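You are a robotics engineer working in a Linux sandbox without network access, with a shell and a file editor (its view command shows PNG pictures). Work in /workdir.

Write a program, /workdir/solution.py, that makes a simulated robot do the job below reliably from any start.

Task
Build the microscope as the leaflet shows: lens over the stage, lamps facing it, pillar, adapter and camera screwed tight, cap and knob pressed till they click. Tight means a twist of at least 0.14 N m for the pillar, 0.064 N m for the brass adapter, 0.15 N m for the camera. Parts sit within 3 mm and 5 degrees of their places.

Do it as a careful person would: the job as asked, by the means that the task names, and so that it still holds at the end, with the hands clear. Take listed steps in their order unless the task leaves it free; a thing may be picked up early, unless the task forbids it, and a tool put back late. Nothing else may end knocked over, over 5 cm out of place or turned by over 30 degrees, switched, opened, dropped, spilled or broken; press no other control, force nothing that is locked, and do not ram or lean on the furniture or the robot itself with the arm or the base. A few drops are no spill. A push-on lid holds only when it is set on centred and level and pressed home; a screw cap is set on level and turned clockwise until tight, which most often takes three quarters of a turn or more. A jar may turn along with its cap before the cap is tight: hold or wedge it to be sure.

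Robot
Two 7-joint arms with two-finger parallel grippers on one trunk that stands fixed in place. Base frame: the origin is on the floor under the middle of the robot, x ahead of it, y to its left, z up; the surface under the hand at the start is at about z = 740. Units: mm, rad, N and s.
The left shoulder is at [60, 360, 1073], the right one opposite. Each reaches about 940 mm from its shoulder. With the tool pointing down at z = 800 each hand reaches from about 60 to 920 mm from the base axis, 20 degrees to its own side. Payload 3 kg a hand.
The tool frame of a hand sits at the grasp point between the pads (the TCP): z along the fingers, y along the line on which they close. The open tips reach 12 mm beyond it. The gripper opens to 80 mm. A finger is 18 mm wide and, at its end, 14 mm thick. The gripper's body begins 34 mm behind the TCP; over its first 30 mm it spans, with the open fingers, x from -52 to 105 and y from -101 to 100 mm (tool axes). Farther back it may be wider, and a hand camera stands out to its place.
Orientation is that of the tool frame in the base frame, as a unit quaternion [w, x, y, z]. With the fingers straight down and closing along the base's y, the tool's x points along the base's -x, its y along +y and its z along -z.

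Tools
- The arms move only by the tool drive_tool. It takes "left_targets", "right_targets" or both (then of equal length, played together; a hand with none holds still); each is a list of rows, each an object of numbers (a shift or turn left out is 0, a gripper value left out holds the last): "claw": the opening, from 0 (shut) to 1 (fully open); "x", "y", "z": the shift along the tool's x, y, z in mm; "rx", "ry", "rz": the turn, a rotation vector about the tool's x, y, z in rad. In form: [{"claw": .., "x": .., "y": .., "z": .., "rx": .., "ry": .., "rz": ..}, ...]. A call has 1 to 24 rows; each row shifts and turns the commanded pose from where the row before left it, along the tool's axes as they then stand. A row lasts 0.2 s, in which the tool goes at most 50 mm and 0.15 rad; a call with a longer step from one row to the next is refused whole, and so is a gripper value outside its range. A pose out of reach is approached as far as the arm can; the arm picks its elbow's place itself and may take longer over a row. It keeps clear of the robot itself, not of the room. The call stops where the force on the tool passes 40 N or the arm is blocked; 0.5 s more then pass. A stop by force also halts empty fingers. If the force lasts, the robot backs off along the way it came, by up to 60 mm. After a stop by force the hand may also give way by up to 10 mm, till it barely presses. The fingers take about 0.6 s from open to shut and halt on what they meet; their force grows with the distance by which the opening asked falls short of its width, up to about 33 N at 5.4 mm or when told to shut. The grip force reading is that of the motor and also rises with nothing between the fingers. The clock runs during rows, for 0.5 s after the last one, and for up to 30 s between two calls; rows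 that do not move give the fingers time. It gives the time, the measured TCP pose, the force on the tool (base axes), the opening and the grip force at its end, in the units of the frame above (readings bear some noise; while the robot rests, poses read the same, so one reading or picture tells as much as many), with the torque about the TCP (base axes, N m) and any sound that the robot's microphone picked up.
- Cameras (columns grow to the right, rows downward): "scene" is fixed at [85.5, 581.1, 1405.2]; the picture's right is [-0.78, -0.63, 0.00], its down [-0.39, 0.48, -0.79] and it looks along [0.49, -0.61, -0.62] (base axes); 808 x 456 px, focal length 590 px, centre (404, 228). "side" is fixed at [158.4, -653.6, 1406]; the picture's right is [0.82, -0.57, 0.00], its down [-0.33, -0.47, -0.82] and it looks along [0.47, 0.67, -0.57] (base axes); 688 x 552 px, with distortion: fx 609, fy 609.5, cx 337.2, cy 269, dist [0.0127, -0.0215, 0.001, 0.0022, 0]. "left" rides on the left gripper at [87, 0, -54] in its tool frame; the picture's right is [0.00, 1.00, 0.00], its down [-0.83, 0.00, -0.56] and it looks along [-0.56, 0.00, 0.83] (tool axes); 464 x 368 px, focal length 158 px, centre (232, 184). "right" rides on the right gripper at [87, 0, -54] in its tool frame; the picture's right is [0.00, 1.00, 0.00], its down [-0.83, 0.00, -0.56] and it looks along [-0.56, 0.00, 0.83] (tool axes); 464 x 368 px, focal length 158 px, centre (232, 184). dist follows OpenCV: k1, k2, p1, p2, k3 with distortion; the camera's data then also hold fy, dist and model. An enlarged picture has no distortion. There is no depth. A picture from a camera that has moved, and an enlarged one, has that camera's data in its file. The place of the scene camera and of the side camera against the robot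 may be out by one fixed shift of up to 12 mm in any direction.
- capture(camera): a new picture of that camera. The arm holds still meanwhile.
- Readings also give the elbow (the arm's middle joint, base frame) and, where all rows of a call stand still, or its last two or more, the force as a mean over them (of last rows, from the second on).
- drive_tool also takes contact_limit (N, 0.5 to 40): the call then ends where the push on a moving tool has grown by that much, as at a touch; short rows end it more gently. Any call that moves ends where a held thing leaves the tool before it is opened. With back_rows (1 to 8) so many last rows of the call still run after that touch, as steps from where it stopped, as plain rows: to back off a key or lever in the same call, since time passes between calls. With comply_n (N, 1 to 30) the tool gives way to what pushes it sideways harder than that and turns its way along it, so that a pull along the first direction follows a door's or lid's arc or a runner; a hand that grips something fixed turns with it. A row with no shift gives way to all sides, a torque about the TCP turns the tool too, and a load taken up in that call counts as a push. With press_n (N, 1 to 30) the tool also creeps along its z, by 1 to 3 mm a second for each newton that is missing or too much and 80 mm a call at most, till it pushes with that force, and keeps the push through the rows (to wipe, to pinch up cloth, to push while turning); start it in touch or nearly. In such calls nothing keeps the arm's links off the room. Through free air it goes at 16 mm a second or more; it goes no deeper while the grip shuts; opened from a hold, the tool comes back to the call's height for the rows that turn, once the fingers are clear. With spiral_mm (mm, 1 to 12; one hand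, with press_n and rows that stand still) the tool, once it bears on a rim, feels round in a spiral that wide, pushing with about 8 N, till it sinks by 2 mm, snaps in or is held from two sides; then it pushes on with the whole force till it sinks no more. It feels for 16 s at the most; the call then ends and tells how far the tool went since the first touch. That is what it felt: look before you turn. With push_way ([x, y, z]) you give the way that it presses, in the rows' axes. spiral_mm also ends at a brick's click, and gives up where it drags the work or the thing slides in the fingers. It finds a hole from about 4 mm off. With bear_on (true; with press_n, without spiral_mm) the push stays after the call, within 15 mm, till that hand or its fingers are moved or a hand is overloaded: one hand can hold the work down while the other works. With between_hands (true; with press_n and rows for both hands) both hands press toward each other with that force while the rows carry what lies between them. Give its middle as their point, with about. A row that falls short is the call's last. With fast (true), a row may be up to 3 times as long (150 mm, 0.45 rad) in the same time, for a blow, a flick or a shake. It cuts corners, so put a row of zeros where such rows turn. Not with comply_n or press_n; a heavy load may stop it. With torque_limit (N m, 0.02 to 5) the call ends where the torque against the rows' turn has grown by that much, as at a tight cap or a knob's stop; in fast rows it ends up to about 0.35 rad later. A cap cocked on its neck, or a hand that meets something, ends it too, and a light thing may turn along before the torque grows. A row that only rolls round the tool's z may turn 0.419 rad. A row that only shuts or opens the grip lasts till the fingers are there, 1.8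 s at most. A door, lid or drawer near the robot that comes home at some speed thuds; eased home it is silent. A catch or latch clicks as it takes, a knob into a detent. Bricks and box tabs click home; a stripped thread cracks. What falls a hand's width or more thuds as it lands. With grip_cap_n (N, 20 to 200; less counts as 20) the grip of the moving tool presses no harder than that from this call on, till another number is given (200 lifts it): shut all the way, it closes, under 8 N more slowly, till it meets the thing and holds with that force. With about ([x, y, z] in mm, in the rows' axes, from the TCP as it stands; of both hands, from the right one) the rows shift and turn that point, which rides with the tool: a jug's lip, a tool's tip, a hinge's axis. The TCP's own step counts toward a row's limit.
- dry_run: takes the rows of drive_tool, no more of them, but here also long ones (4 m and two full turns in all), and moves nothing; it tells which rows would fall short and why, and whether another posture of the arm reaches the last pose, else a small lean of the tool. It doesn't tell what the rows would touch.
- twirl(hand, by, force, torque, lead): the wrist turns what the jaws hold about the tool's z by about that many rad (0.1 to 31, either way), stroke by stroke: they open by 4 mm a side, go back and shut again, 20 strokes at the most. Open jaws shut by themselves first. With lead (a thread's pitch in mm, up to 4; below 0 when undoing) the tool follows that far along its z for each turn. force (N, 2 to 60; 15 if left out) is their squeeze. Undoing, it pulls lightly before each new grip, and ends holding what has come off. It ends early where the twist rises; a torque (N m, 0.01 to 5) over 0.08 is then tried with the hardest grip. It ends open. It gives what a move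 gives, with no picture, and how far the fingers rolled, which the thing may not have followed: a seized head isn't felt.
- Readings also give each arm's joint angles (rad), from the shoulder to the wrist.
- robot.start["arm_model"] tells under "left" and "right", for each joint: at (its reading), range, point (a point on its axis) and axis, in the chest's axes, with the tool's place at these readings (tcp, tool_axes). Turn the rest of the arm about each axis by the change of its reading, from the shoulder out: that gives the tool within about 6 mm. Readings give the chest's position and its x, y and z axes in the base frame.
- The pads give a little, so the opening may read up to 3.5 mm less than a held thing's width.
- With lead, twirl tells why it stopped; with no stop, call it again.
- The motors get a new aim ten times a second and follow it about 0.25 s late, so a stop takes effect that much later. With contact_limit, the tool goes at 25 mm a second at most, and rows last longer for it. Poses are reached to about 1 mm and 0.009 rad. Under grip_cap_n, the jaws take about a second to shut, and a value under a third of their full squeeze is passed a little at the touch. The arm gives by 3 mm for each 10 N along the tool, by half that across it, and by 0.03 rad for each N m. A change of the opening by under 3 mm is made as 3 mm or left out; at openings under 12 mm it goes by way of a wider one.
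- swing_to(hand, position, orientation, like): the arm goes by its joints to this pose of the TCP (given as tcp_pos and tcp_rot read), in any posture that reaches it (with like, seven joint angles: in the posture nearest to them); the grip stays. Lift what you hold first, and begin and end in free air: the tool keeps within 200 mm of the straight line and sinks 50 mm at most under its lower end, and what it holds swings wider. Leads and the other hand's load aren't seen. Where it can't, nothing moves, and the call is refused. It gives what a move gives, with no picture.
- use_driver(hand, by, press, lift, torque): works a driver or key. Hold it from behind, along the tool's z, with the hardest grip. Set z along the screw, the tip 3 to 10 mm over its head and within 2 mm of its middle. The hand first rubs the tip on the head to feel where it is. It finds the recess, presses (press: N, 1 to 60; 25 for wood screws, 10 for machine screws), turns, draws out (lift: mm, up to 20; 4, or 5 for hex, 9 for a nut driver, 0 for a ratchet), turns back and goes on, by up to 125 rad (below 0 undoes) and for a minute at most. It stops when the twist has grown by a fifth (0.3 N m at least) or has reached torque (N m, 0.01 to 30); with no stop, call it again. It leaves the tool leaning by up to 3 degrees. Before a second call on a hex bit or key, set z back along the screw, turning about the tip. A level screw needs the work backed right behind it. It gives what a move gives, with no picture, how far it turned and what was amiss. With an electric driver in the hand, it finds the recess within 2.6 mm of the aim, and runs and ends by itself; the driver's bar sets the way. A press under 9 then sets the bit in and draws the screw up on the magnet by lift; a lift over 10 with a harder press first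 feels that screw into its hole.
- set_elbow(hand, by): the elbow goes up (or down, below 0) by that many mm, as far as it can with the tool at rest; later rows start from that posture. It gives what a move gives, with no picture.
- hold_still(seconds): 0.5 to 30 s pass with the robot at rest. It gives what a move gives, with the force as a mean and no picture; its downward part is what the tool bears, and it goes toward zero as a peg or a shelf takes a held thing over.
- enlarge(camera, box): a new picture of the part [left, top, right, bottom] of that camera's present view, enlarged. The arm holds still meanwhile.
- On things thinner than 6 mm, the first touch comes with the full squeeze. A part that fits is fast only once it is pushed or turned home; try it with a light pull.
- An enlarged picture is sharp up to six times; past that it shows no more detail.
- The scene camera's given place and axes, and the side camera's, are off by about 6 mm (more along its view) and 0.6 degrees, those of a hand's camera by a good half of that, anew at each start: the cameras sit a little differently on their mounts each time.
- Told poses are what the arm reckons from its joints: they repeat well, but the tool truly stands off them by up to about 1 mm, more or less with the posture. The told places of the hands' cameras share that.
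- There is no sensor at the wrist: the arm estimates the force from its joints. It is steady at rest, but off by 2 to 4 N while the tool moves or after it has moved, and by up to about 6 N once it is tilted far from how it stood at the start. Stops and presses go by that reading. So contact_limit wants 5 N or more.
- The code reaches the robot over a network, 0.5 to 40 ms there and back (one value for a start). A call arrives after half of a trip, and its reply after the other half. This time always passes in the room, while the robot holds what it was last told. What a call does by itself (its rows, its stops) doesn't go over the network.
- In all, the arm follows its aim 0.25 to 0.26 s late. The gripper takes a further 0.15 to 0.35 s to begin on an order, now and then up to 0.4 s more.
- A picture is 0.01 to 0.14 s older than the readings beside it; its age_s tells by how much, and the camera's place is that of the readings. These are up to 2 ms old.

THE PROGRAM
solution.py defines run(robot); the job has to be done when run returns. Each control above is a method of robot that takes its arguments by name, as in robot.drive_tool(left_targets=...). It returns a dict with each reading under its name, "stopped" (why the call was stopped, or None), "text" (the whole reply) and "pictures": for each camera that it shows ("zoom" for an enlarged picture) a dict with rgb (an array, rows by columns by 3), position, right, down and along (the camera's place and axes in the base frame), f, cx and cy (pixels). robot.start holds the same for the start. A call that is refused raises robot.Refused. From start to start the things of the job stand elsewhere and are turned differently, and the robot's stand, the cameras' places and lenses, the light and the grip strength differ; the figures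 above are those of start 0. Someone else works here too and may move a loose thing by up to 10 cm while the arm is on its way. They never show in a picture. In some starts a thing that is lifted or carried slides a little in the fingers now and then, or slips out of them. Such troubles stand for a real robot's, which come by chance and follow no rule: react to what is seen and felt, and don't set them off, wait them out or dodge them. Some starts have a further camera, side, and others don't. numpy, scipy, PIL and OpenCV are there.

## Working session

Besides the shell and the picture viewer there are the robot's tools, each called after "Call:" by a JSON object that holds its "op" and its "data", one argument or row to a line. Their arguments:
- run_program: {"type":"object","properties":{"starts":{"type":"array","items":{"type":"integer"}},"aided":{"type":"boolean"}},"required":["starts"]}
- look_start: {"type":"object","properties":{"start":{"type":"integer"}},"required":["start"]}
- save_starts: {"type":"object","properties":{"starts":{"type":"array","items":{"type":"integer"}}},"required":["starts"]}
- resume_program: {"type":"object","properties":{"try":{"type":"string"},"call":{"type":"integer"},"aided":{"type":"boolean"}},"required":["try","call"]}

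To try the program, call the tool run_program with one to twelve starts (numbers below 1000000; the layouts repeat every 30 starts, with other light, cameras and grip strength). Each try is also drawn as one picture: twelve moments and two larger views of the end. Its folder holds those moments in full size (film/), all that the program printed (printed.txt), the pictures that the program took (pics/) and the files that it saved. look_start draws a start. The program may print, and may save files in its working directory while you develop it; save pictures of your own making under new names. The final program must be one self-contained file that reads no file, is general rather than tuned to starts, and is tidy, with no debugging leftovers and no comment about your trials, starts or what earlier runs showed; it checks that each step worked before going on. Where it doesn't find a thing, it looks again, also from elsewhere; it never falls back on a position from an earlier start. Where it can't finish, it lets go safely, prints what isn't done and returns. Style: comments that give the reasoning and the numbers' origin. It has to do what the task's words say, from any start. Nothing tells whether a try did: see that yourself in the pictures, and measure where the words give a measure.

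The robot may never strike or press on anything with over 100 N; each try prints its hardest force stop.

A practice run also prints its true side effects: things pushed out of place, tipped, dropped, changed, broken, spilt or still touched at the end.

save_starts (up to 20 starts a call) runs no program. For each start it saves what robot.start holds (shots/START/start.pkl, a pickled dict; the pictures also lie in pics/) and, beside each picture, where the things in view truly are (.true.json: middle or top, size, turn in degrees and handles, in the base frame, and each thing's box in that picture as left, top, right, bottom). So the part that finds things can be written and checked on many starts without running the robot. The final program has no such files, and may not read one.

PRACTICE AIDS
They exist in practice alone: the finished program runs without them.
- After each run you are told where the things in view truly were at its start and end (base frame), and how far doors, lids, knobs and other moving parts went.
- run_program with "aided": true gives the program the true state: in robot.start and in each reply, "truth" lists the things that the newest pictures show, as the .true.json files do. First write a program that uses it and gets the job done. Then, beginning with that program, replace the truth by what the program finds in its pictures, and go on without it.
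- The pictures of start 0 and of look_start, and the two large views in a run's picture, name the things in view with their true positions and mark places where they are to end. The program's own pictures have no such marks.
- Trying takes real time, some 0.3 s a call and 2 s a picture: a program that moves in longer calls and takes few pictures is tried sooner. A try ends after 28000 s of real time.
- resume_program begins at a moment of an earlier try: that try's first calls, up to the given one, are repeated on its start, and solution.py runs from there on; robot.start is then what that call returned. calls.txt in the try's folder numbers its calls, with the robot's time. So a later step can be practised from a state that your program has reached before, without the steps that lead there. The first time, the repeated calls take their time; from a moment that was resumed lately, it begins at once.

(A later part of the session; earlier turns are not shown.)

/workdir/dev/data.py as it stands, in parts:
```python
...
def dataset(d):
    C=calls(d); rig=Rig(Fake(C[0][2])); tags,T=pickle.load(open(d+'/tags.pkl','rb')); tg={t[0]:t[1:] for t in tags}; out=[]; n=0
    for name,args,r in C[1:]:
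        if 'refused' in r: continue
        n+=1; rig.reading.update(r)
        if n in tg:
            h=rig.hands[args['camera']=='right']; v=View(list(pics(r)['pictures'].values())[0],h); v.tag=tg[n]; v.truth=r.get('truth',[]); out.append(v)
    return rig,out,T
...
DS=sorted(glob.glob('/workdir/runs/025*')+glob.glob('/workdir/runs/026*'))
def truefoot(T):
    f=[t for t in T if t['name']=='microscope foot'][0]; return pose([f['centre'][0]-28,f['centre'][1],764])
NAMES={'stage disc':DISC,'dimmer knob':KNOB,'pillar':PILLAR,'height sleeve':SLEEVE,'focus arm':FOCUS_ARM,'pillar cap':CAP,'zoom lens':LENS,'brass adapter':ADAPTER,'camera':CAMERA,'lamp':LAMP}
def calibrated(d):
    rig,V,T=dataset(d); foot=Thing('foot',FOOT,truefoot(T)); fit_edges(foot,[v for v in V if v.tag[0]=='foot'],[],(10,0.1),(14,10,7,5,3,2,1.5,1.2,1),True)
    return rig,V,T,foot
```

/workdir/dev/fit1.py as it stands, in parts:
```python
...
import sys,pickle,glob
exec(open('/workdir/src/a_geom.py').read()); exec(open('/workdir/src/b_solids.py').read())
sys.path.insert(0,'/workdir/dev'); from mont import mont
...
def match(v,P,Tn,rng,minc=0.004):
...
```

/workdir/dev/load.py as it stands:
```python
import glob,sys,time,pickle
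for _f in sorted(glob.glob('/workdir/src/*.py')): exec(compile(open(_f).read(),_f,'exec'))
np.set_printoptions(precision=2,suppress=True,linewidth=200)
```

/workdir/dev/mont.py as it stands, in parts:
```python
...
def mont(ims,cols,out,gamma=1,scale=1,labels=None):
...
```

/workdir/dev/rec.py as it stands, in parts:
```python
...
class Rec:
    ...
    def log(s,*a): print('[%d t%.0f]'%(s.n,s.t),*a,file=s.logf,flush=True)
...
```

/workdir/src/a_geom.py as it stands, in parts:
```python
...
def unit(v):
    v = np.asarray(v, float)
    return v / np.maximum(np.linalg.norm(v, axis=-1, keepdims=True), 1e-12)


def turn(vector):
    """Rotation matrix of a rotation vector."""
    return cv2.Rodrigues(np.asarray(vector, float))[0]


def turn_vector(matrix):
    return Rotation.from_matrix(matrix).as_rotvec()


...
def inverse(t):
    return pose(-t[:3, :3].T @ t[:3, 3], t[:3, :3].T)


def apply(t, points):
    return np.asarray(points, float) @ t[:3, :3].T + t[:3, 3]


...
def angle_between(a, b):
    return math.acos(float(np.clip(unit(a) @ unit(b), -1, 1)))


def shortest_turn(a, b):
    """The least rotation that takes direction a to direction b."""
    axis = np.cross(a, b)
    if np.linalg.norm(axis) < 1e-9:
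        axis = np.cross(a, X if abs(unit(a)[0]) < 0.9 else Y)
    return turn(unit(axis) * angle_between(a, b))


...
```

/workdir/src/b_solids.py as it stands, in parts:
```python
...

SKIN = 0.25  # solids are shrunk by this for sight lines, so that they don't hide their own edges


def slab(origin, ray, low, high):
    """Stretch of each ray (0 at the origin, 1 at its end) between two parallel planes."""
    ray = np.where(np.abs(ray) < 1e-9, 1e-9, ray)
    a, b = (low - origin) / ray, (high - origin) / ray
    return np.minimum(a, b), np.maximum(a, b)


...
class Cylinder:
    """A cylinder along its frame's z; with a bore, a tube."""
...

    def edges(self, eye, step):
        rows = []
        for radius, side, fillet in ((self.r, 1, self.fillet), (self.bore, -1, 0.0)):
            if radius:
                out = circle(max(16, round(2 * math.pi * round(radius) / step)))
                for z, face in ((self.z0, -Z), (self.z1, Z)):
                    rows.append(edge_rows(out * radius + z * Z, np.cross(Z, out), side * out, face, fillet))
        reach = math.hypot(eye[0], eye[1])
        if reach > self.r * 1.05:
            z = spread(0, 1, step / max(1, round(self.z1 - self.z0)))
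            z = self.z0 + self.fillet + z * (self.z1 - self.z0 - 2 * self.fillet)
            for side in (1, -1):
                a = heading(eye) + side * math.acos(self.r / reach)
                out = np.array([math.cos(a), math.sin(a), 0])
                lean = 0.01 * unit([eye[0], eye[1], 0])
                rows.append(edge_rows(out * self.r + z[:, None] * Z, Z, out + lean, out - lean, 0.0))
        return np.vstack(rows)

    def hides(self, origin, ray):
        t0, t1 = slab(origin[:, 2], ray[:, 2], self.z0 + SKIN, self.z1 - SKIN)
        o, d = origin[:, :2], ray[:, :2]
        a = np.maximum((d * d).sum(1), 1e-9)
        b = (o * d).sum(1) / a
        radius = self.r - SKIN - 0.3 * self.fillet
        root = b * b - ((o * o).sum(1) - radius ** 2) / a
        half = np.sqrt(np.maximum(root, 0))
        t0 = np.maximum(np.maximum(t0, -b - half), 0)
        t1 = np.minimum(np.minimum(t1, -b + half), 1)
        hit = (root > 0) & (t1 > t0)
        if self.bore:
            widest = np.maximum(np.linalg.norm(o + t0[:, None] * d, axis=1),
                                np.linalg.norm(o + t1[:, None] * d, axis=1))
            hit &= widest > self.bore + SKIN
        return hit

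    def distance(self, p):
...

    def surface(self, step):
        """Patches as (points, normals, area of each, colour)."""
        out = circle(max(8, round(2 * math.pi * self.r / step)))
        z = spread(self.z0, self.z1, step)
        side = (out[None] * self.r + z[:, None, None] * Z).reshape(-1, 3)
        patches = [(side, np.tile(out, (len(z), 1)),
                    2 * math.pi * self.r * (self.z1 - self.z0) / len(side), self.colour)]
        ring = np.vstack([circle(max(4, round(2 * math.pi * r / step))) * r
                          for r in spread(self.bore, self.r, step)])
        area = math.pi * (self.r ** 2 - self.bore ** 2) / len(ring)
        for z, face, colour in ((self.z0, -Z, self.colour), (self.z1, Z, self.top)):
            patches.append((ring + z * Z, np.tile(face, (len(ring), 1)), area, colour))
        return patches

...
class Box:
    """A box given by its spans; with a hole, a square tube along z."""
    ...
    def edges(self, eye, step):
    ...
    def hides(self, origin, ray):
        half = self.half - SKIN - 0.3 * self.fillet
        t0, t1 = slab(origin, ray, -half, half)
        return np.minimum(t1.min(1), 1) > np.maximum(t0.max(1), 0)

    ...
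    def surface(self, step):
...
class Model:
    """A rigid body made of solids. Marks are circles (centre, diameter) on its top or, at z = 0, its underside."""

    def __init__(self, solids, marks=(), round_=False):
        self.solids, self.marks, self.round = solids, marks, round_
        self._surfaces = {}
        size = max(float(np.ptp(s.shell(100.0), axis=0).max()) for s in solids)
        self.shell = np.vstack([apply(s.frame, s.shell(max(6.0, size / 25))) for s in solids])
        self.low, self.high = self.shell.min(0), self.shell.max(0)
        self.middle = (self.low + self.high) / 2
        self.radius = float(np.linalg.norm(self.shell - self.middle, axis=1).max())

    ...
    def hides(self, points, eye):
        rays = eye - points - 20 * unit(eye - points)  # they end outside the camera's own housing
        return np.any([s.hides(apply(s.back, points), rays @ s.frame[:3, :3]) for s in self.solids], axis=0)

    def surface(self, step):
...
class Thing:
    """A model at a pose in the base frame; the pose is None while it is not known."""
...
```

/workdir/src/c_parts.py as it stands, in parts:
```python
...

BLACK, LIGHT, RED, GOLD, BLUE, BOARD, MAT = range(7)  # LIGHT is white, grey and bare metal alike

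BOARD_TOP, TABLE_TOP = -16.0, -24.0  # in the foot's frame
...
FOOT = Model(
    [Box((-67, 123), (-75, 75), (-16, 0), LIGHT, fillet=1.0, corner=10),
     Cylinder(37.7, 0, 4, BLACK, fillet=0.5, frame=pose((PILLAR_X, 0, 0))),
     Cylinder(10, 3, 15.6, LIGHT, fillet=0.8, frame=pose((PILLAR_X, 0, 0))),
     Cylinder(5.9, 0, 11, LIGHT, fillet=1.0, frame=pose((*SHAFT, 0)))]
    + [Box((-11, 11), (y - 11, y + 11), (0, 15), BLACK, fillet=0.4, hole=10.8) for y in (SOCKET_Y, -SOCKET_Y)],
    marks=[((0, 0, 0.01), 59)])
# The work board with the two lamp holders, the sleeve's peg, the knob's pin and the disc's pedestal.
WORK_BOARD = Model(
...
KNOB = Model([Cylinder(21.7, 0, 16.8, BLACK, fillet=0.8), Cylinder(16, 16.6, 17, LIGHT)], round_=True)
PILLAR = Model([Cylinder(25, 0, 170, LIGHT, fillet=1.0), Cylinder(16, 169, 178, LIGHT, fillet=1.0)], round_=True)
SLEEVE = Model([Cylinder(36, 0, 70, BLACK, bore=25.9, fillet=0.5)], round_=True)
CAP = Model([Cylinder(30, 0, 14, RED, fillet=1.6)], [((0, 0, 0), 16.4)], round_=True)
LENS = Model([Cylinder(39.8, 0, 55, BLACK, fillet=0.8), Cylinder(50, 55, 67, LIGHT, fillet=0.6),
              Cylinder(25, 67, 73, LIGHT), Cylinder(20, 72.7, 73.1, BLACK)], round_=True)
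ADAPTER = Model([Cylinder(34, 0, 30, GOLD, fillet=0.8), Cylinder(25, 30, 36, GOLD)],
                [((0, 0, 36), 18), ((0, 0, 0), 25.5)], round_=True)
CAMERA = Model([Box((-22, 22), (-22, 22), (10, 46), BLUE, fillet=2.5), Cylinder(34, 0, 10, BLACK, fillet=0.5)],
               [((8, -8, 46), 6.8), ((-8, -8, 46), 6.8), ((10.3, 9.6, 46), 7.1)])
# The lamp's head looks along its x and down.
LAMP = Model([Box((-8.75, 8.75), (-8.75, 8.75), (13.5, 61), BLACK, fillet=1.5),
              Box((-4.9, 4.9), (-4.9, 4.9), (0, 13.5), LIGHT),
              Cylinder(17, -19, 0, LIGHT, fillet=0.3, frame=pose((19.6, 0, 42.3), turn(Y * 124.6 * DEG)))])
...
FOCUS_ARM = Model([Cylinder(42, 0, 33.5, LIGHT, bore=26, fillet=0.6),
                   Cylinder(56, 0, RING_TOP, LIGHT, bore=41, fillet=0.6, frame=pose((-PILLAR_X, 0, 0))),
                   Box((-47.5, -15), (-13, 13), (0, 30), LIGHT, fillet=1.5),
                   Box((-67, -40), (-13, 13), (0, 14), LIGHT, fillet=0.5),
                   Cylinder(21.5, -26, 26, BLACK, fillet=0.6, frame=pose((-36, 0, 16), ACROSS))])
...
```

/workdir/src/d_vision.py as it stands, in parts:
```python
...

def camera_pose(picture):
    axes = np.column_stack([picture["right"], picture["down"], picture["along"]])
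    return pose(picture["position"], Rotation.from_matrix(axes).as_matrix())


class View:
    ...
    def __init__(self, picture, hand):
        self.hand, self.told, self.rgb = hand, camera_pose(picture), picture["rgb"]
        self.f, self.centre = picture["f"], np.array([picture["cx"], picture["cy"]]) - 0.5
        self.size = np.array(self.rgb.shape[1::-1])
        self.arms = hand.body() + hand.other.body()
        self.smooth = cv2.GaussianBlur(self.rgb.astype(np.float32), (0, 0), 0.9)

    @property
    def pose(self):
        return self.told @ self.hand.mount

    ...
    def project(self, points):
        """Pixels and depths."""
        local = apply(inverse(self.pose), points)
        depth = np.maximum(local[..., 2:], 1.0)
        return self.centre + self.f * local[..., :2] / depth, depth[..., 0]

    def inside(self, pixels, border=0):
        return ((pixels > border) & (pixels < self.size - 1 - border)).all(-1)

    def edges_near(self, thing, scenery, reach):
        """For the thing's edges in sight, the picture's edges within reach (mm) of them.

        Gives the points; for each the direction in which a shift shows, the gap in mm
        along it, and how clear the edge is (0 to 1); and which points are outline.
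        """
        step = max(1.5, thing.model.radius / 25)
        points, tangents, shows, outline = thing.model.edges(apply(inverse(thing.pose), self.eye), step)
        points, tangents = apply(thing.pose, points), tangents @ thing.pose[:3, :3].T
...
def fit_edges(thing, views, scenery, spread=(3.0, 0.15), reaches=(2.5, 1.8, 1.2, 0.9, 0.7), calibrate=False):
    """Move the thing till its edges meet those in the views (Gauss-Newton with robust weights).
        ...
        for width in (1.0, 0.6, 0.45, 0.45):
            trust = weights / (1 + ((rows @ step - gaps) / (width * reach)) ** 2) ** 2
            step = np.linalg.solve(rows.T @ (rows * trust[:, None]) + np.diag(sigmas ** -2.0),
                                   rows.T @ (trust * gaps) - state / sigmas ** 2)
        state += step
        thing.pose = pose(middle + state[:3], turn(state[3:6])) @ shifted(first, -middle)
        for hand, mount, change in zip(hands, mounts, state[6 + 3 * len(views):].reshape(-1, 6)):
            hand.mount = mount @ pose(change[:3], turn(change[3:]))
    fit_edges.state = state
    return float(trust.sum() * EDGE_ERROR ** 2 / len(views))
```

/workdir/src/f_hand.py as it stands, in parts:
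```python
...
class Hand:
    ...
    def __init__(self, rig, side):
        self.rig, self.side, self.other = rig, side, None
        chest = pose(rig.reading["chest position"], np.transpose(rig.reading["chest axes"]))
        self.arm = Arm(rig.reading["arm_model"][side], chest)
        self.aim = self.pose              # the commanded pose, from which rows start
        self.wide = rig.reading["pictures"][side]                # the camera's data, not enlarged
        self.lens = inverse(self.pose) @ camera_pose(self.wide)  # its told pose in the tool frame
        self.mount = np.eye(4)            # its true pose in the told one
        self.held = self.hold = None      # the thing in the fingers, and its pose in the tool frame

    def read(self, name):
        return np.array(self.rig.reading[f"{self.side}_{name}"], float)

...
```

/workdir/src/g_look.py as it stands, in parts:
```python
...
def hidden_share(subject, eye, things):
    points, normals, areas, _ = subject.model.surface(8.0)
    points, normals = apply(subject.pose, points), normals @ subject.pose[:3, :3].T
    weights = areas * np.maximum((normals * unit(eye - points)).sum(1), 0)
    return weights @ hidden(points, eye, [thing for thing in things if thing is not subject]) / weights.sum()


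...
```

View /workdir/pics/a.png

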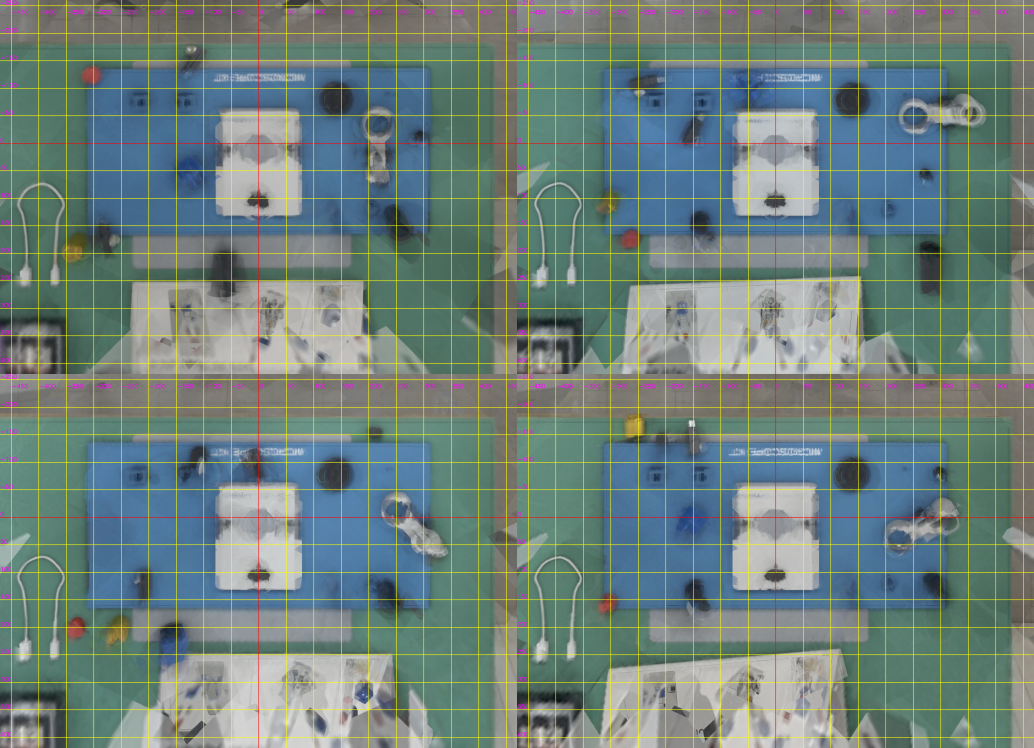

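```bash
cd /workdir; python3 - <<'E'
s=open('src/b_solids.py').read()
s=s.replace("""    def hides(self, origin, ray):
        t0, t1 = slab(origin[:, 2]""","""    def entry(self, origin, ray):
        \"\"\"Where along each ray (0 to 1) it enters the solid; infinite where it doesn't.\"\"\"
        t0, t1 = slab(origin[:, 2]""")
s=s.replace("""            hit &= widest > self.bore + SKIN
        return hit
""","""            hit &= widest > self.bore + SKIN
        return np.where(hit, t0, np.inf)
""")
s=s.replace("""    def hides(self, origin, ray):
        half = self.half - SKIN - 0.3 * self.fillet
        t0, t1 = slab(origin, ray, -half, half)
        return np.minimum(t1.min(1), 1) > np.maximum(t0.max(1), 0)
""","""    def entry(self, origin, ray):
        half = self.half - SKIN - 0.3 * self.fillet
        t0, t1 = slab(origin.T, ray.T, -half[:, None], half[:, None])
        t0, t1 = functools.reduce(np.maximum, t0, 0.0), functools.reduce(np.minimum, t1, 1.0)
        return np.where(t1 > t0, t0, np.inf)
""")
s=s.replace("""        rays = eye - points - 20 * unit(eye - points)  # they end outside the camera's own housing
        return np.any([s.hides(apply(s.back, points), rays @ s.frame[:3, :3]) for s in self.solids], axis=0)
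""","""        return np.isfinite(self.entries(points, eye - points - HOUSING * unit(eye - points))).any(0)

    def entries(self, origins, rays):
        return np.array([s.entry(apply(s.back, origins), rays @ s.frame[:3, :3]) for s in self.solids])
""")
s=s.replace("""so that they don't hide their own edges
""","""so that they don't hide their own edges
HOUSING = 20.0  # sight lines end this far from the camera, outside its own housing
""")
open('src/b_solids.py','w').write(s)
s=open('src/c_parts.py').read()
s=s.replace("""BLACK, LIGHT, RED, GOLD, BLUE, BOARD, MAT = range(7)  # LIGHT is white, grey and bare metal alike
""","""# LIGHT is white, grey and bare metal alike; MIXED is print and clutter of any colour.
BLACK, LIGHT, RED, GOLD, BLUE, BOARD, MAT, MIXED = range(8)
""")
a=s.index("# The work board with"); b=s.index("DISC = ")
s=s[:a]+"""# The work board with the disc's pedestal, its lettering, the sleeve's peg, the knob's pin and two lamp holders.
WORK_BOARD = Model(
    [Box((-137, 163), (-310, 310), (TABLE_TOP, BOARD_TOP), BOARD),
     Cylinder(40, BOARD_TOP, BOARD_TOP + 8, BOARD, frame=pose((-87, 140, 0))),
     Box((-129, -110), (-88, 88), (TABLE_TOP, BOARD_TOP + 0.05), MIXED),
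     Cylinder(25, BOARD_TOP, BOARD_TOP + 11, BOARD, frame=pose((113, 215, 0))),
     Cylinder(7, BOARD_TOP, BOARD_TOP + 10, BOARD, frame=pose((-100, 240, 0)))]
    + [Box((-98, -76), (y - 11, y + 11), (BOARD_TOP, BOARD_TOP + 15), BOARD) for y in (-135, -215)])
# The table with the grey underlay and, to the right, the leads, plugs and phones that have nothing to do with the job.
TABLE = Model(
    [Box((-180, 480), (-1100, 428), (-60, TABLE_TOP), MAT),
     Box((-152, 226), (-230, 168), (-60, TABLE_TOP + 0.05), LIGHT),
     Box((68, 262), (-1100, -352), (-60, TABLE_TOP + 4), MIXED),
     Box((222, 262), (-1100, -361), (-60, TABLE_TOP + 8), MIXED),
     Box((305, 480), (-1100, -345), (-60, TABLE_TOP + 70), MIXED)])
# An A3 sheet that leans back; its origin is the middle of its lower edge.
LEAN = pose((0, 0, 2), turn(Y * 27 * DEG))
LEAFLET = Model([Box((0, 3), (-210, 210), (0, 297), MIXED, frame=LEAN)])

"""+s[b:]
open('src/c_parts.py','w').write(s)

s=open('src/d_vision.py').read()
s=s.replace('''

def camera_pose(picture):''','''
# The materials as Gaussians in log(red / green), log(blue / green) and log(brightness against the white foot):
# colour, mean, spread. Glossy black and bare metal mirror the blue board, and the board has deep shadows.
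MATERIALS = [
    (BOARD, (-0.56, 0.40, -0.38), (0.05, 0.035, 0.22)), (MAT, (-0.48, -0.16, -0.65), (0.06, 0.045, 0.3)),
    (BOARD, (-0.53, 0.40, -0.95), (0.08, 0.055, 0.3)),
    (BLACK, (-0.04, 0.06, -1.50), (0.06, 0.06, 0.33)), (BLACK, (-0.20, 0.15, -1.70), (0.12, 0.12, 0.28)),
    (LIGHT, (-0.01, 0.02, -0.25), (0.045, 0.05, 0.3)), (LIGHT, (-0.20, 0.16, -0.35), (0.11, 0.1, 0.22)),
    (BLUE, (-0.60, 0.70, -0.50), (0.22, 0.11, 0.35)), (RED, (1.05, -0.05, -0.40), (0.25, 0.12, 0.45)),
    (GOLD, (0.12, -1.08, -0.60), (0.2, 0.25, 0.6))]


def camera_pose(picture):''',1)
s=s.replace('''    def edges_near(self''','''    @functools.cached_property
    def chances(self):
        """For every second pixel, the chance of each colour. The board and the mat serve as grey cards."""
        logs = np.log(self.smooth[::2, ::2] + 3.5)
        hues = np.dstack([logs[..., 0] - logs[..., 1], logs[..., 2] - logs[..., 1], logs.max(2)])
        cards = [hues - np.float32(mean) for _, mean, _ in MATERIALS[:2]]
        cards = np.vstack([card[np.hypot(card[..., 0], card[..., 1]) < 0.15] for card in cards])
        if len(cards) > 0.05 * hues[..., 0].size:
            self.hand.cast = np.median(cards, axis=0)
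        likelihoods = np.zeros((MIXED, *hues.shape[:2]), np.float32)
        for colour, mean, spread in MATERIALS:
            offs = (hues - np.float32(self.hand.cast + mean)) / np.float32(spread)
            likelihoods[colour] += np.exp(-0.5 * np.einsum("ijk,ijk->ij", offs, offs)) / np.prod(spread)
        return likelihoods / (likelihoods.sum(0) + 2.0)  # 2 stands for all the colours that are none of these

    def _layer(self, thing):
        """The thing's distance and colour along the ray of every fourth pixel; kept while it stays in place."""
        if thing not in self.layers or not np.array_equal(self.layers[thing][0], thing.pose):
            grid = np.dstack(np.meshgrid(*[np.arange(0, n, 4) for n in self.size]))
            back = inverse(thing.pose)
            rays = unit(np.dstack([(grid - self.centre) / self.f, np.ones(grid.shape[:2])]))
            rays, eye = rays @ (back @ self.pose)[:3, :3].T, apply(back, self.eye)
            near = np.linalg.norm(np.cross(rays, thing.model.middle - eye), axis=2) < thing.model.radius
            entries = thing.model.entries(eye + HOUSING * rays[near], 2000 * rays[near])
            distance, colour = np.full(near.shape, np.inf, np.float32), np.full(near.shape, MIXED)
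            distance[near] = HOUSING + 2000 * entries.min(0)
            colour[near] = np.array([solid.colour for solid in thing.model.solids])[entries.argmin(0)]
            self.layers[thing] = thing.pose.copy(), distance, colour
        return self.layers[thing][1:]

    def gains(self, scenery):
        """For every second pixel: how much better each colour explains it than the scenery does (a log ratio),
        and how far the scenery is. Where an arm is in the way, that distance is 0."""
        def grown(mask, by):
            mask = cv2.resize(mask.astype(np.uint8), self.chances.shape[:0:-1], interpolation=cv2.INTER_NEAREST)
            return cv2.dilate(mask, np.ones((by, by), np.uint8))

        arms = np.min([self._layer(thing)[0] for thing in self.arms], axis=0)
        distance, explained = np.full(arms.shape, np.inf, np.float32), 0.25
        if scenery:
            distances, colours = map(np.array, zip(*map(self._layer, scenery)))
            distance, colours = distances.min(0), np.take_along_axis(colours, distances.argmin(0)[None], 0)[0]
            rivals = [*self.chances, np.maximum(self.chances[LIGHT], 0.25)]
            explained = np.max([grown(colours == colour, 3) * rival for colour, rival in enumerate(rivals)], axis=0)
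        distance = cv2.resize(distance, self.chances.shape[:0:-1], interpolation=cv2.INTER_NEAREST)
        distance[grown(arms < 140, 7) > 0] = 0  # the own fingers, blurred and only roughly modelled
        distance[grown(np.isfinite(arms) & (arms >= 140), 1) > 0] = 0
        return np.log((self.chances + 0.05) / (explained + 0.05)).astype(np.float32), distance

    def edges_near(self''',1)
s=s.replace('''(0, 0), 0.9)
''','''(0, 0), 0.9)
        self.layers = {}
''',1)
s=s.replace("    fit_edges.state = state\n","")
s+='''

class Evidence:
    """What a set of views says about where a thing may be, given the rest of the scenery."""

    def __init__(self, views, scenery):
        self.views = [(view, *view.gains(scenery)) for view in views]

    def _sample(self, points):
        """For each view that has any of the points in sight: its gains, the pixels, which are seen, and the rays."""
        for view, gains, distance in self.views:
            pixels, depth = view.project(points)
            seen = view.inside(pixels, 1) & (depth > 1)
            if seen.any():
                column, row = np.moveaxis(np.where(seen[..., None], pixels / 2 + 0.5, 0).astype(int), -1, 0)
                rays = view.eye - points
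                length = np.sqrt(np.einsum("...i,...i", rays, rays))
                yield gains, row, column, seen & (distance[row, column] > length - 12), rays / length[..., None]

    def at_points(self, points):
        """Each colour's mean gain over the views that see a point."""
        total, count = np.zeros((MIXED, *points.shape[:-1]), np.float32), np.full(points.shape[:-1], 0.7, np.float32)
        for gains, row, column, seen, _ in self._sample(points):
            total += gains[:, row, column] * seen
            count += seen
        return total / count

    def score(self, model, poses):
        """For each pose, the gain summed over the model's outline area (mm^2) as a mean of the views."""
        points, normals, areas, colours = model.samples
        rotations = poses[:, :3, :3].transpose(0, 2, 1)
        points, normals = points @ rotations + poses[:, None, :3, 3], normals @ rotations
        total, count = np.zeros(len(poses)), np.full(len(poses), 0.3)
        for gains, row, column, seen, rays in self._sample(points):
            shown = areas * np.maximum(np.einsum("...i,...i", normals, rays), 0)
            total += (shown * seen * gains[colours, row, column]).sum(1)
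            count += (shown * seen).sum(1) / shown.sum(1)
        return total / count


def climb(score, start, middle, spread, random, rounds=6, crowd=90):
    """The best pose near the start and its score (cross-entropy method). Spread: three shifts and three turns."""
    pivot = apply(start, middle)
    mean, spread, best = np.zeros(6), np.array(spread, float), (-math.inf, start)
    for _ in range(rounds):
        changes = mean + spread * np.vstack([np.zeros(6), random.normal(size=(crowd, 6))])
        poses = np.tile(np.eye(4), (len(changes), 1, 1))
        poses[:, :3, :3] = Rotation.from_rotvec(changes[:, 3:]).as_matrix() @ start[:3, :3]
        poses[:, :3, 3] = pivot + changes[:, :3] - poses[:, :3, :3] @ middle
        scores = score(poses)
        elite = np.argsort(-scores)[:crowd // 8]
        mean, spread = changes[elite].mean(0), 0.3 * spread + 0.7 * changes[elite].std(0)
        best = max(best, (scores[elite[0]], poses[elite[0]]), key=lambda entry: entry[0])
    return best


def sweep(evidence, model, attitudes, box, floor, step, count):
    """Try the model in each attitude all over a box (low and high x, y), resting on the floor, a function
    of points. Gives the poses that do best, no two alike."""
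    points, _, areas, colours = model.samples
    border = math.ceil(model.radius / step) + 1
    xs, ys = (np.arange(low - border * step, high + (border + 1) * step, step) for low, high in zip(*box))
    ground = np.dstack(np.meshgrid(xs, ys, indexing="ij"))
    ground = np.dstack([ground, floor(ground)])
    lifts = [np.append(a[:2] @ -model.middle, -(model.shell @ a[2]).min()) for a in attitudes]
    cells = [np.round((points @ a.T + lift) / step).astype(int) for a, lift in zip(attitudes, lifts)]
    levels = np.arange(max(cell[:, 2].max() for cell in cells) + 1) * step
    volume = evidence.at_points((ground + levels[:, None, None, None] * Z).astype(np.float32))
    nx, ny = len(xs) - 2 * border, len(ys) - 2 * border
    scores = np.zeros((len(attitudes), nx, ny), np.float32)
    for layer, cell in zip(scores, cells):
        for (i, j, k), area, colour in zip(cell + [border, border, 0], areas.tolist(), colours):
            layer += area * volume[colour, k, i:i + nx, j:j + ny]
    found = []
    for _ in range(count):
        a, i, j = np.unravel_index(scores.argmax(), scores.shape)
        found.append(pose(ground[i + border, j + border] + lifts[a], attitudes[a]))
        alike = [model.twist(attitudes[a], other) < 0.6 for other in attitudes]
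        around = np.s_[max(i - border, 0):i + border, max(j - border, 0):j + border]
        scores[(alike, *around)] = -np.inf
        scores[(slice(None), *around)] *= 0.94  # so that other places get their turn, too
    return found
'''
open('src/d_vision.py','w').write(s)
s=open('src/f_hand.py').read()
s=s.replace("""        self.held = self.hold = None ""","""        self.cast = np.array([0, 0, 5.1])  # its colour cast and exposure, as MATERIALS counts them
        self.held = self.hold = None """)
open('src/f_hand.py','w').write(s)
s=open('src/b_solids.py').read()
s=s.replace('''    def __init__(self, solids, marks=(), round_=False):
        self.solids, self.marks, self.round = solids, marks, round_
        self._surfaces = {}
''','''    def __init__(self, solids, marks=(), round_=False, alike=()):
        self.solids, self.marks, self.round = solids, marks, round_
        self.alike = [np.eye(3), *alike]  # turns about its middle after which it looks the same
''')
a=s.index("    def surface(self, step):\n        \"\"\"Outer"); b=s.index("    def edges(self, eye, step):\n        \"\"\"Edge samples for an eye")
s=s[:a]+'''    def twist(self, a, b):
        """The angle between two attitudes, as far as it shows."""
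        if self.round:
            return min(angle_between(a[:, 2], b @ same[:, 2]) for same in self.alike)
        return math.acos(min(1.0, max(np.trace(a.T @ b @ same) - 1 for same in self.alike) / 2 + 1e-9))

    @functools.cached_property
    def samples(self):
        """Some 200 patches of the outer surface: points, normals, areas and colours."""
        step = math.sqrt(sum(len(p) * a for s in self.solids for p, _, a, _ in s.surface(self.radius)) / 220)
        patches = [(apply(s.frame, p), n @ s.frame[:3, :3].T, np.full(len(p), a), np.full(len(p), c))
                   for s in self.solids for p, n, a, c in s.surface(step)]
        columns = [np.concatenate(column) for column in zip(*patches)]
        outer = self.distance(columns[0] + 0.3 * columns[1]) > 0.1
        return [column[outer] for column in columns]

'''+s[b:]
open('src/b_solids.py','w').write(s)
s=open('src/g_look.py').read()
s=s.replace("subject.model.surface(8.0)","subject.model.samples")
open('src/g_look.py','w').write(s)
E
cat > /tmp/t.py <<'E'
exec(open('dev/data.py').read())
PAL=np.array([(20,20,20),(255,255,255),(255,0,0),(255,200,0),(120,0,255),(0,120,255),(0,160,60)],'f4')
rig,V,T,foot=calibrated(DS[7]); out=[]
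sc=[foot,Thing('b',WORK_BOARD,foot.pose),Thing('t',TABLE,foot.pose)]
vs=[v for v in V if v.tag[0]=='survey']; vs=[vs[i] for i in(0,3,4,11,12,15)]+[v for v in V if v.tag[0] in NAMES][::4]
for v in vs:
    t0=time.time(); c=v.chances; t1=time.time(); g,dd=v.gains(sc); t2=time.time(); g,dd=v.gains(sc); 
    im=np.einsum('cij,ck->ijk',c,PAL)+(1-c.sum(0))[...,None]*[255,130,200]
    gi=np.clip(128+42*np.dstack([g[BLACK],g[LIGHT],g[2:5].max(0)]),0,255); gi[dd==0]=(90,60,30)
    out+=[v.rgb[::2,::2],im.astype('u1'),gi.astype('u1')]
print(t1-t0,t2-t1,time.time()-t2,[len(m.samples[0]) for m in NAMES.values()])
mont(out,6,'pics/a.png')
E
python3 /tmp/t.py
```

```text
0.010471820831298828 0.023985624313354492 0.00321197509765625 [222, 187, 210, 228, 189, 216, 164, 195, 204, 185]
```

View /workdir/pics/a.png

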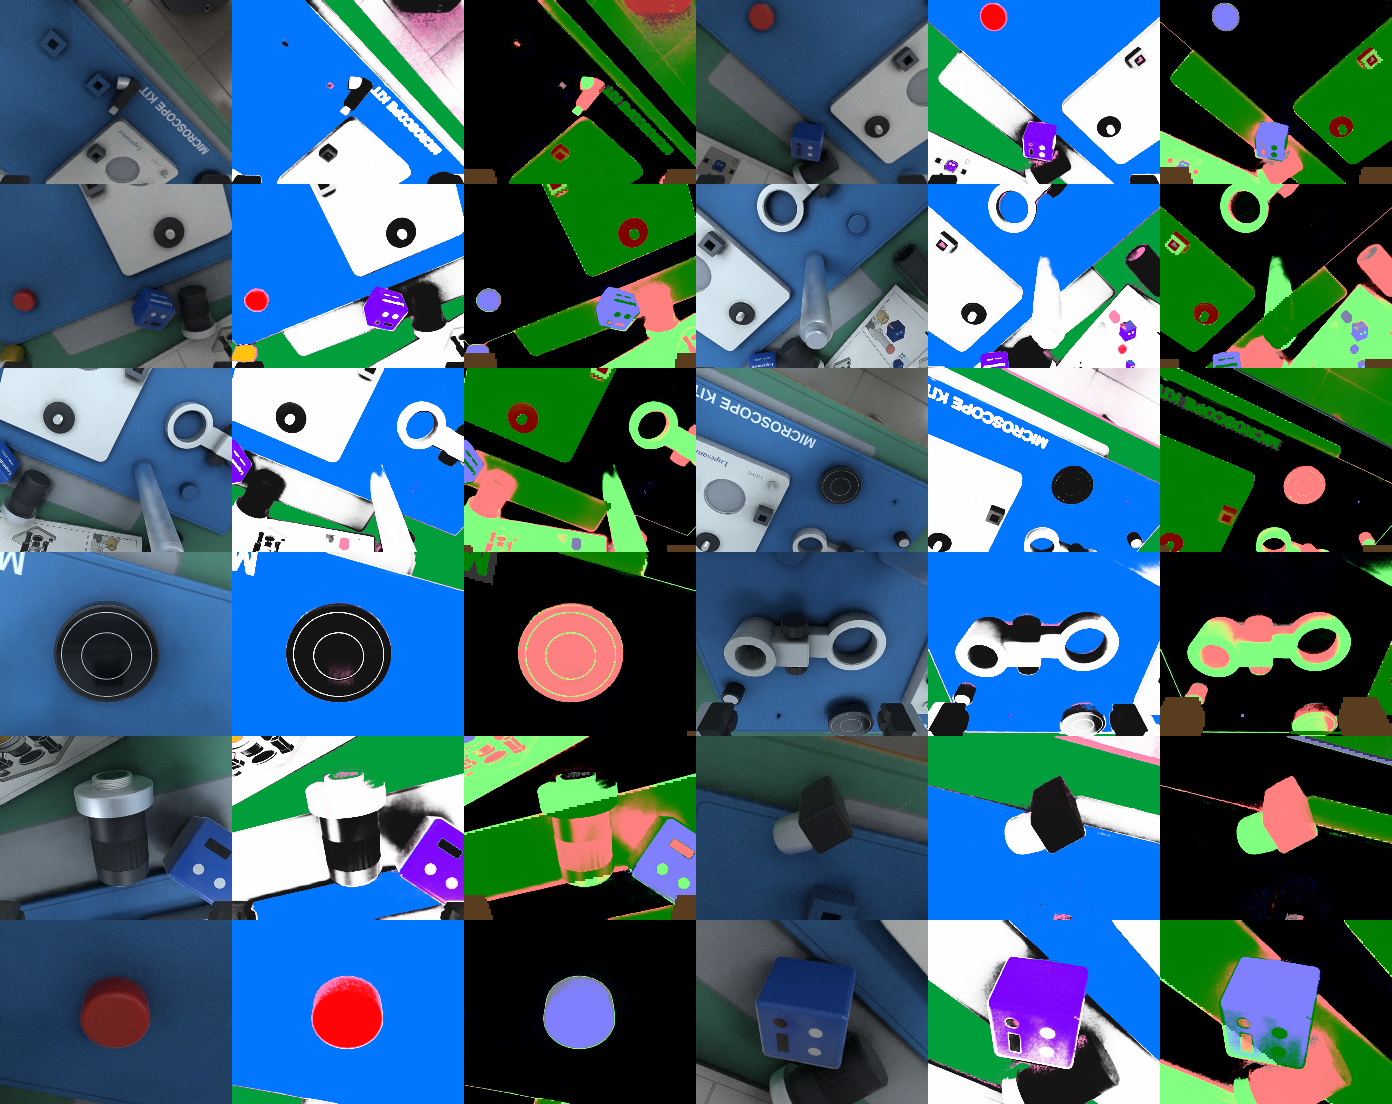

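```bash
cd /workdir; python3 - <<'E'
s=open('src/d_vision.py').read()
s=s.replace('''    (BLUE, (-0.60, 0.70, -0.50), (0.22, 0.11, 0.35)), (RED, (1.05, -0.05, -0.40), (0.25, 0.12, 0.45)),
    (GOLD, (0.12, -1.08, -0.60), (0.2, 0.25, 0.6))]''','''    (BLUE, (-0.70, 0.73, -0.55), (0.22, 0.11, 0.35)), (BLUE, (-0.42, 0.55, -0.45), (0.08, 0.08, 0.3)),
    (RED, (1.05, -0.05, -0.40), (0.25, 0.12, 0.45)), (RED, (0.60, 0.12, -0.90), (0.25, 0.13, 0.4)),
    (GOLD, (0.12, -1.08, -0.60), (0.2, 0.25, 0.6))]''')
s=s.replace('''        return likelihoods / (likelihoods.sum(0) + 2.0)  # 2 stands for all the colours that are none of these
''','''        chances = likelihoods / (likelihoods.sum(0) + 1.0)  # 1 stands for all the colours that are none of these
        chances[[BLACK, LIGHT]] += 0.15 * chances[[LIGHT, BLACK]]  # glare makes black light, and shade white dark
        return chances
''')
open('src/d_vision.py','w').write(s)
s=open('src/c_parts.py').read()
s=s.replace("(-60, TABLE_TOP + 0.05), LIGHT)","(-60, TABLE_TOP + 0.05), MIXED)")
s=s.replace("""bore=25.9, fillet=0.5)], round_=True)""","""bore=25.9, fillet=0.5)], round_=True, alike=[turn(X * math.pi)])""")
s=s.replace("""((10.3, 9.6, 46), 7.1)])""","""((10.3, 9.6, 46), 7.1)],
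               alike=[turn(Z * k * 90 * DEG) for k in (1, 2, 3)])""")
s=s.replace("""
DISC = ""","""# What the searches for the foot and the leaflet match: each with the ground around it.
FOOT_ON_BOARD = Model(FOOT.solids + WORK_BOARD.solids[:1])
LEAFLET_ON_MAT = Model([Box((0, 1), (-210, 210), (0, 45), LIGHT, frame=LEAN), Box((-22, 0), (-210, 210), (-1, 0), MAT),
                        Box((-22, 20), (-250, -215), (-1, 0), MAT), Box((-22, 20), (215, 250), (-1, 0), MAT)])

DISC = """,1)
open('src/c_parts.py','w').write(s)
E
cat > src/h_bench.py <<'E'
# ----------------------------------------------------------------------------
# Finding things on the bench
# ----------------------------------------------------------------------------

TABLE_HEIGHT = 740.0  # roughly, from the task; the foot's measured pose takes over once it is found
PART_AREA = ((-185, -390), (285, 400))  # where parts can lie, in the foot's frame
# In the order of the search: parts of a colour of their own first, then the larger, which would pass for smaller ones.
KIT = [("camera", CAMERA), ("cap", CAP), ("adapter", ADAPTER), ("focus arm", FOCUS_ARM), ("pillar", PILLAR),
       ("disc", DISC), ("lens", LENS), ("sleeve", SLEEVE), ("lamp", LAMP), ("lamp", LAMP), ("knob", KNOB)]


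@functools.lru_cache(maxsize=None)
def resting_attitudes(model):
    """On each of its six sides, every 20 degrees; a part that leans on the board's edge is found from these."""
    found = []
    for down, yaw in itertools.product((-Z, Z, X, -X, Y, -Y), range(0, 360, 20)):
        attitude = turn(Z * yaw * DEG) @ shortest_turn(down, -Z)
        if all(model.twist(attitude, other) > 0.15 for other in found):
            found.append(attitude)
    return found


class Bench:
    """The foot with all that is fixed around it, the leaflet, and the parts."""

    def __init__(self, rig):
        self.rig = rig
        self.foot, self.board, self.table = Thing("foot", FOOT), Thing("board", WORK_BOARD), Thing("table", TABLE)
        self.leaflet = Thing("leaflet", LEAFLET, margin=2.0)
        self.parts = [Thing(name, model) for name, model in KIT]
        self.fixed = [self.foot, self.board, self.table, self.leaflet]
        rig.things += self.fixed + self.parts

    def scenery(self, but=()):
        return [thing for thing in self.fixed + self.parts if thing.pose is not None and thing not in but]

    def floor(self, points):
        """The height of the table, the board, the pedestal or the foot under each point."""
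        local = apply(inverse(self.board.pose), points[..., :2] @ np.eye(2, 3) + self.board.pose[2, 3] * Z)
        height = np.full(local.shape[:-1], TABLE_TOP)
        for solid, top in zip(WORK_BOARD.solids[:2] + FOOT.solids[:1], (BOARD_TOP, BOARD_TOP + 8, 0)):
            local[..., 2] = top - 1
            height[solid.distance(apply(solid.back, local)) < 0] = top
        return height + self.board.pose[2, 3]

    def find_level(self, model, views, box, height, yaws, step):
        """Pose and merit of a large thing that stands level at a known height."""
        evidence = Evidence(views, [])
        guesses = sweep(evidence, model, [turn(Z * yaw) for yaw in yaws], box,
                        lambda points: np.full(points.shape[:-1], height), step, 4)
        score, at = max((climb(functools.partial(evidence.score, model), guess, model.middle,
                               (step, step, 2, 0, 0, 0.05), self.rig.random) for guess in guesses), key=lambda e: e[0])
        return at, score / (model.samples[2].sum() / 2)

    def candidates(self, part, views, box, count):
        """Where the part may lie within a box, by its colours: (merit, pose), the best first. Merit 1 is a full match."""
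        model, evidence = part.model, Evidence(views, self.scenery(but=[part]))
        full = 0.75 * model.samples[2].sum()  # the mean outline is a quarter of the surface; the most gain is 3

        def merit(poses):
            points = model.samples[0][::2] @ poses[:, :3, :3].transpose(0, 2, 1) + poses[:, None, :3, 3]
            gap = (points[..., 2] - self.floor(points)).min(1)
            return evidence.score(model, poses) / full - 0.015 * np.maximum(gap - 2, 0) - 0.03 * np.maximum(-gap - 1, 0)

        step = float(np.clip(model.radius / 7, 4, 8))
        swivel = min(0.25, 9 / model.radius)
        guesses = sweep(evidence, model, resting_attitudes(model), box, self.floor, step, count)
        found = [climb(merit, guess, model.middle, [4] * 3 + [swivel] * 3, self.rig.random) for guess in guesses]
        return sorted(found, key=lambda entry: -entry[0])
E
cat > /tmp/t.py <<'E'
exec(open('dev/data.py').read())
TN={'disc':'stage disc','knob':'dimmer knob','sleeve':'height sleeve','cap':'pillar cap','lens':'zoom lens','adapter':'brass adapter'}
for d in DS[int(sys.argv[1])::2]:
    rig,V,T=dataset(d); B=Bench(rig); t0=time.time(); F=truefoot(T)
    at,m=B.find_level(FOOT_ON_BOARD,[v for v in V if v.tag[0]=='over'],((400,-250),(800,300)),740,np.arange(-30,31,6)*DEG,14)
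    msg='%s foot %.2f %s'%(d[-2:],m,(at-F)[:3,3].round()); B.foot.pose=at
    s=fit_edges(B.foot,[v for v in V if v.tag[0]=='foot'],[],(10,0.1),(14,10,7,5,3,2,1.5,1.2,1),True); B.board.pose=B.table.pose=B.foot.pose; F=B.foot.pose
    vs=[v for v in V if v.tag[0] in('leaflet','survey')]
    at,m=B.find_level(LEAFLET_ON_MAT,vs,apply(F,[[180,-170,0],[360,170,0]])[:,:2],F[2,3]-25,np.arange(-24,25,3)*DEG,8); B.leaflet.pose=at
    lf=[t for t in T if t['name']=='microscope leaflet'][0]; a=(lf['yaw']+90)*DEG; L=pose([*lf['centre'][:2],740],turn(Z*a))@pose([-96.5,0,0])
    msg+=' leaf %.2f %s'%(m,(inverse(L)@at)[:3,3].round())
    s=fit_edges(B.leaflet,vs,B.scenery(),(8,0.03),(10,7,5,3,2,1.5)); e=inverse(L)@B.leaflet.pose
    print(msg,'%.2f'%s,e[:3,3].round(),np.degrees(turn_vector(e[:3,:3])).round(1),'%.1fs'%(time.time()-t0))
    vs=[v for v in V if v.tag[0]=='survey']; msg='  '; t0=time.time()
    for p in B.parts:
        c=B.candidates(p,vs,apply(F,np.c_[PART_AREA,[0,0]])[:,:2],8); p.pose=c[0][1]
        t=min((t for t in T if t['name']==TN.get(p.name,p.name)),key=lambda t:np.linalg.norm(p.middle-t['centre']))
        far=[x[0] for x in c if np.linalg.norm(apply(x[1],p.model.middle)-p.middle)>30]
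        tl=np.degrees(angle_between(p.pose[:3,2],Z)); te=abs(tl-t['tilt']); te=min(te,abs(180-tl-t['tilt'])) if p.name=='sleeve' else te
        msg+=' %s %.2f/%s e%.0f t%.0f|'%(p.name[:4],c[0][0],'%.2f'%far[0] if far else '-',np.linalg.norm(p.middle-t['centre']),te)
    print(msg,'%.0fs'%(time.time()-t0),flush=True)
E
export OMP_NUM_THREADS=1; (python3 /tmp/t.py 0 > /tmp/o0 2>&1 &  python3 /tmp/t.py 1 > /tmp/o1 2>&1; wait); cat /tmp/o0 /tmp/o1
```

```text
37 foot 0.40 [ -0. -15.  -2.] leaf 0.41 [ 4. 10.  1.] 0.05 [ 7.  7. -4.] [ 1.2 -0.2  2.3] 1.6s
   came 0.37/- e2 t5| cap 1.07/- e2 t172| adap 0.81/- e4 t160| focu 0.96/0.39 e5 t167| pill 0.37/0.37 e232 t89| disc 1.18/0.80 e1 t174| lens 0.64/0.45 e273 t12| slee 0.30/0.26 e273 t10| lamp 0.90/0.87 e2 t3| lamp 0.88/0.55 e2 t1| knob 0.84/- e1 t1| 10s
31 foot 0.51 [ 7.  9. -1.] leaf 0.73 [ 0.  0. -0.] 0.18 [-2.  0.  3.] [0.1 2.3 0.2] 2.3s
   came 0.75/- e2 t6| cap 0.98/- e5 t155| adap 0.83/- e1 t6| focu 0.94/0.52 e6 t167| pill 0.29/0.28 e339 t93| disc 1.22/0.62 e2 t176| lens 0.36/- e8 t25| slee 0.24/0.19 e14 t24| lamp 0.91/0.69 e1 t2| lamp 0.69/- e2 t1| knob 0.89/- e3 t11| 16s
39 foot 0.42 [-13.   5.  -6.] leaf 0.25 [3. 2. 8.] 0.25 [-1. -0.  5.] [-0.1  2.  -0. ] 2.6s
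   came 0.63/- e1 t4| cap 1.03/- e2 t143| adap 0.86/- e3 t7| focu 0.94/0.53 e5 t168| pill 0.46/0.37 e397 t90| disc 1.24/0.79 e3 t4| lens 0.53/0.40 e446 t84| slee 0.27/0.20 e84 t1| lamp 0.70/0.61 e2 t1| lamp 0.61/0.49 e1 t2| knob 0.85/0.62 e4 t12| 15s
46 foot 0.44 [ 7. -5. -2.] leaf 0.78 [ 1.  3. -3.] 0.17 [-0. -2.  4.] [-0.1  2.3  0.5] 2.4s
   came 0.76/- e1 t3| cap 1.04/- e3 t18| adap 0.82/- e4 t8| focu 0.95/0.42 e6 t168| pill 0.32/0.31 e280 t167| disc 1.24/0.56 e2 t7| lens 0.41/0.33 e391 t169| slee 0.14/0.13 e397 t8| lamp 0.63/0.44 e1 t1| lamp 0.44/- e1 t1| knob 0.86/- e3 t63| 16s
54 foot 0.47 [2. 8. 4.] leaf 0.69 [ 5.  3. -1.] 0.14 [0. 1. 4.] [-0.   2.2  0.6] 2.7s
   came 0.38/- e3 t10| cap 0.97/- e7 t165| adap 0.89/- e2 t7| focu 0.94/0.28 e6 t169| pill 0.31/0.31 e202 t92| disc 1.23/0.53 e2 t4| lens 0.54/0.23 e3 t1| slee 0.32/0.25 e4 t7| lamp 0.93/0.72 e2 t0| lamp 0.73/0.17 e1 t1| knob 0.82/0.51 e1 t69| 17s
57 foot 0.48 [ 14. -13.  -2.] leaf 0.80 [ 7.  3. -2.] 0.20 [-0. -0.  3.] [ 0.   2.2 -0.2] 2.6s
   came 0.76/- e1 t6| cap 0.98/- e6 t11| adap 0.69/- e1 t8| focu 0.90/0.31 e7 t169| pill 0.42/0.26 e184 t174| disc 1.25/0.48 e2 t3| lens 0.46/- e4 t5| slee 0.32/0.11 e1 t2| lamp 0.68/0.14 e1 t5| lamp 0.25/0.14 e1 t2| knob 0.75/0.44 e3 t26| 16s
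38 foot 0.52 [ 2. 20. -2.] leaf 0.52 [4. 5. 4.] 0.06 [16.  3.  3.] [ 0.3 -1.   0.6] 1.6s
   came 0.35/- e2 t4| cap 0.99/- e3 t7| adap 0.70/- e2 t89| focu 0.95/0.37 e5 t169| pill 0.52/0.51 e283 t91| disc 1.17/0.64 e3 t3| lens 0.43/0.24 e4 t0| slee 0.46/0.06 e3 t6| lamp 0.86/0.83 e4 t2| lamp 0.84/0.38 e3 t1| knob 0.79/0.45 e3 t19| 10s
34 foot 0.52 [-5. 10. -3.] leaf 0.70 [ 1.  4. -0.] 0.16 [-1.  3.  2.] [ 0.1  2.4 -0.3] 2.2s
   came 0.35/- e1 t1| cap 0.99/- e3 t163| adap 0.76/- e1 t7| focu 0.91/- e6 t170| pill 0.39/0.38 e199 t90| disc 1.23/0.76 e1 t5| lens 0.63/0.39 e4 t1| slee 0.49/0.14 e2 t0| lamp 0.93/0.92 e1 t0| lamp 0.91/- e2 t4| knob 0.74/0.33 e4 t12| 16s
44 foot 0.50 [4. 2. 2.] leaf 0.80 [5. 3. 1.] 0.20 [-1.  0.  5.] [-0.   2.1  0.4] 2.6s
   came 0.53/- e2 t6| cap 0.92/- e7 t10| adap 0.79/- e2 t4| focu 0.91/0.39 e5 t167| pill 0.29/0.28 e428 t172| disc 1.24/0.77 e3 t178| lens 0.54/0.37 e423 t87| slee 0.33/0.23 e416 t77| lamp 0.96/0.92 e2 t1| lamp 0.93/- e3 t2| knob 0.91/- e3 t6| 15s
52 foot 0.50 [-14. -16.   2.] leaf 0.56 [  7. -12.   2.] 0.14 [  0. -11.   6.] [ 0.1  1.9 -0.1] 2.6s
   came 0.26/0.22 e9 t53| cap 1.07/- e4 t8| adap 0.88/- e4 t0| focu 0.93/0.47 e2 t169| pill 0.48/0.43 e188 t94| disc 1.22/0.77 e6 t5| lens 0.54/0.35 e6 t6| slee 0.51/0.32 e6 t2| lamp 0.94/0.46 e6 t6| lamp 0.45/- e5 t1| knob 0.89/0.54 e6 t10| 17s
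56 foot 0.52 [15. -9. -1.] leaf 0.73 [ 3. -2. -1.] 0.17 [ 1. -1.  4.] [0.1 2.2 0.4] 2.8s
   came 0.31/- e1 t1| cap 1.03/- e4 t21| adap 0.91/- e2 t1| focu 0.94/0.28 e4 t169| pill 0.42/0.30 e207 t93| disc 1.23/0.48 e2 t180| lens 0.48/0.38 e5 t5| slee 0.57/0.19 e3 t4| lamp 0.90/0.89 e2 t5| lamp 0.89/- e3 t4| knob 0.82/- e2 t60| 17s
59 foot 0.44 [10. -8. -1.] leaf 0.65 [4. 2. 3.] 0.21 [-1. -0.  4.] [0.  2.1 0.2] 3.5s
   came 0.77/- e1 t2| cap 1.01/- e1 t7| adap 0.90/- e2 t6| focu 0.96/0.48 e5 t168| pill 0.36/0.35 e207 t177| disc 1.25/0.37 e2 t175| lens 0.43/0.19 e220 t40| slee 0.33/0.16 e4 t6| lamp 0.78/0.53 e2 t1| lamp 0.53/0.29 e1 t3| knob 0.74/0.57 e4 t34| 16s
```

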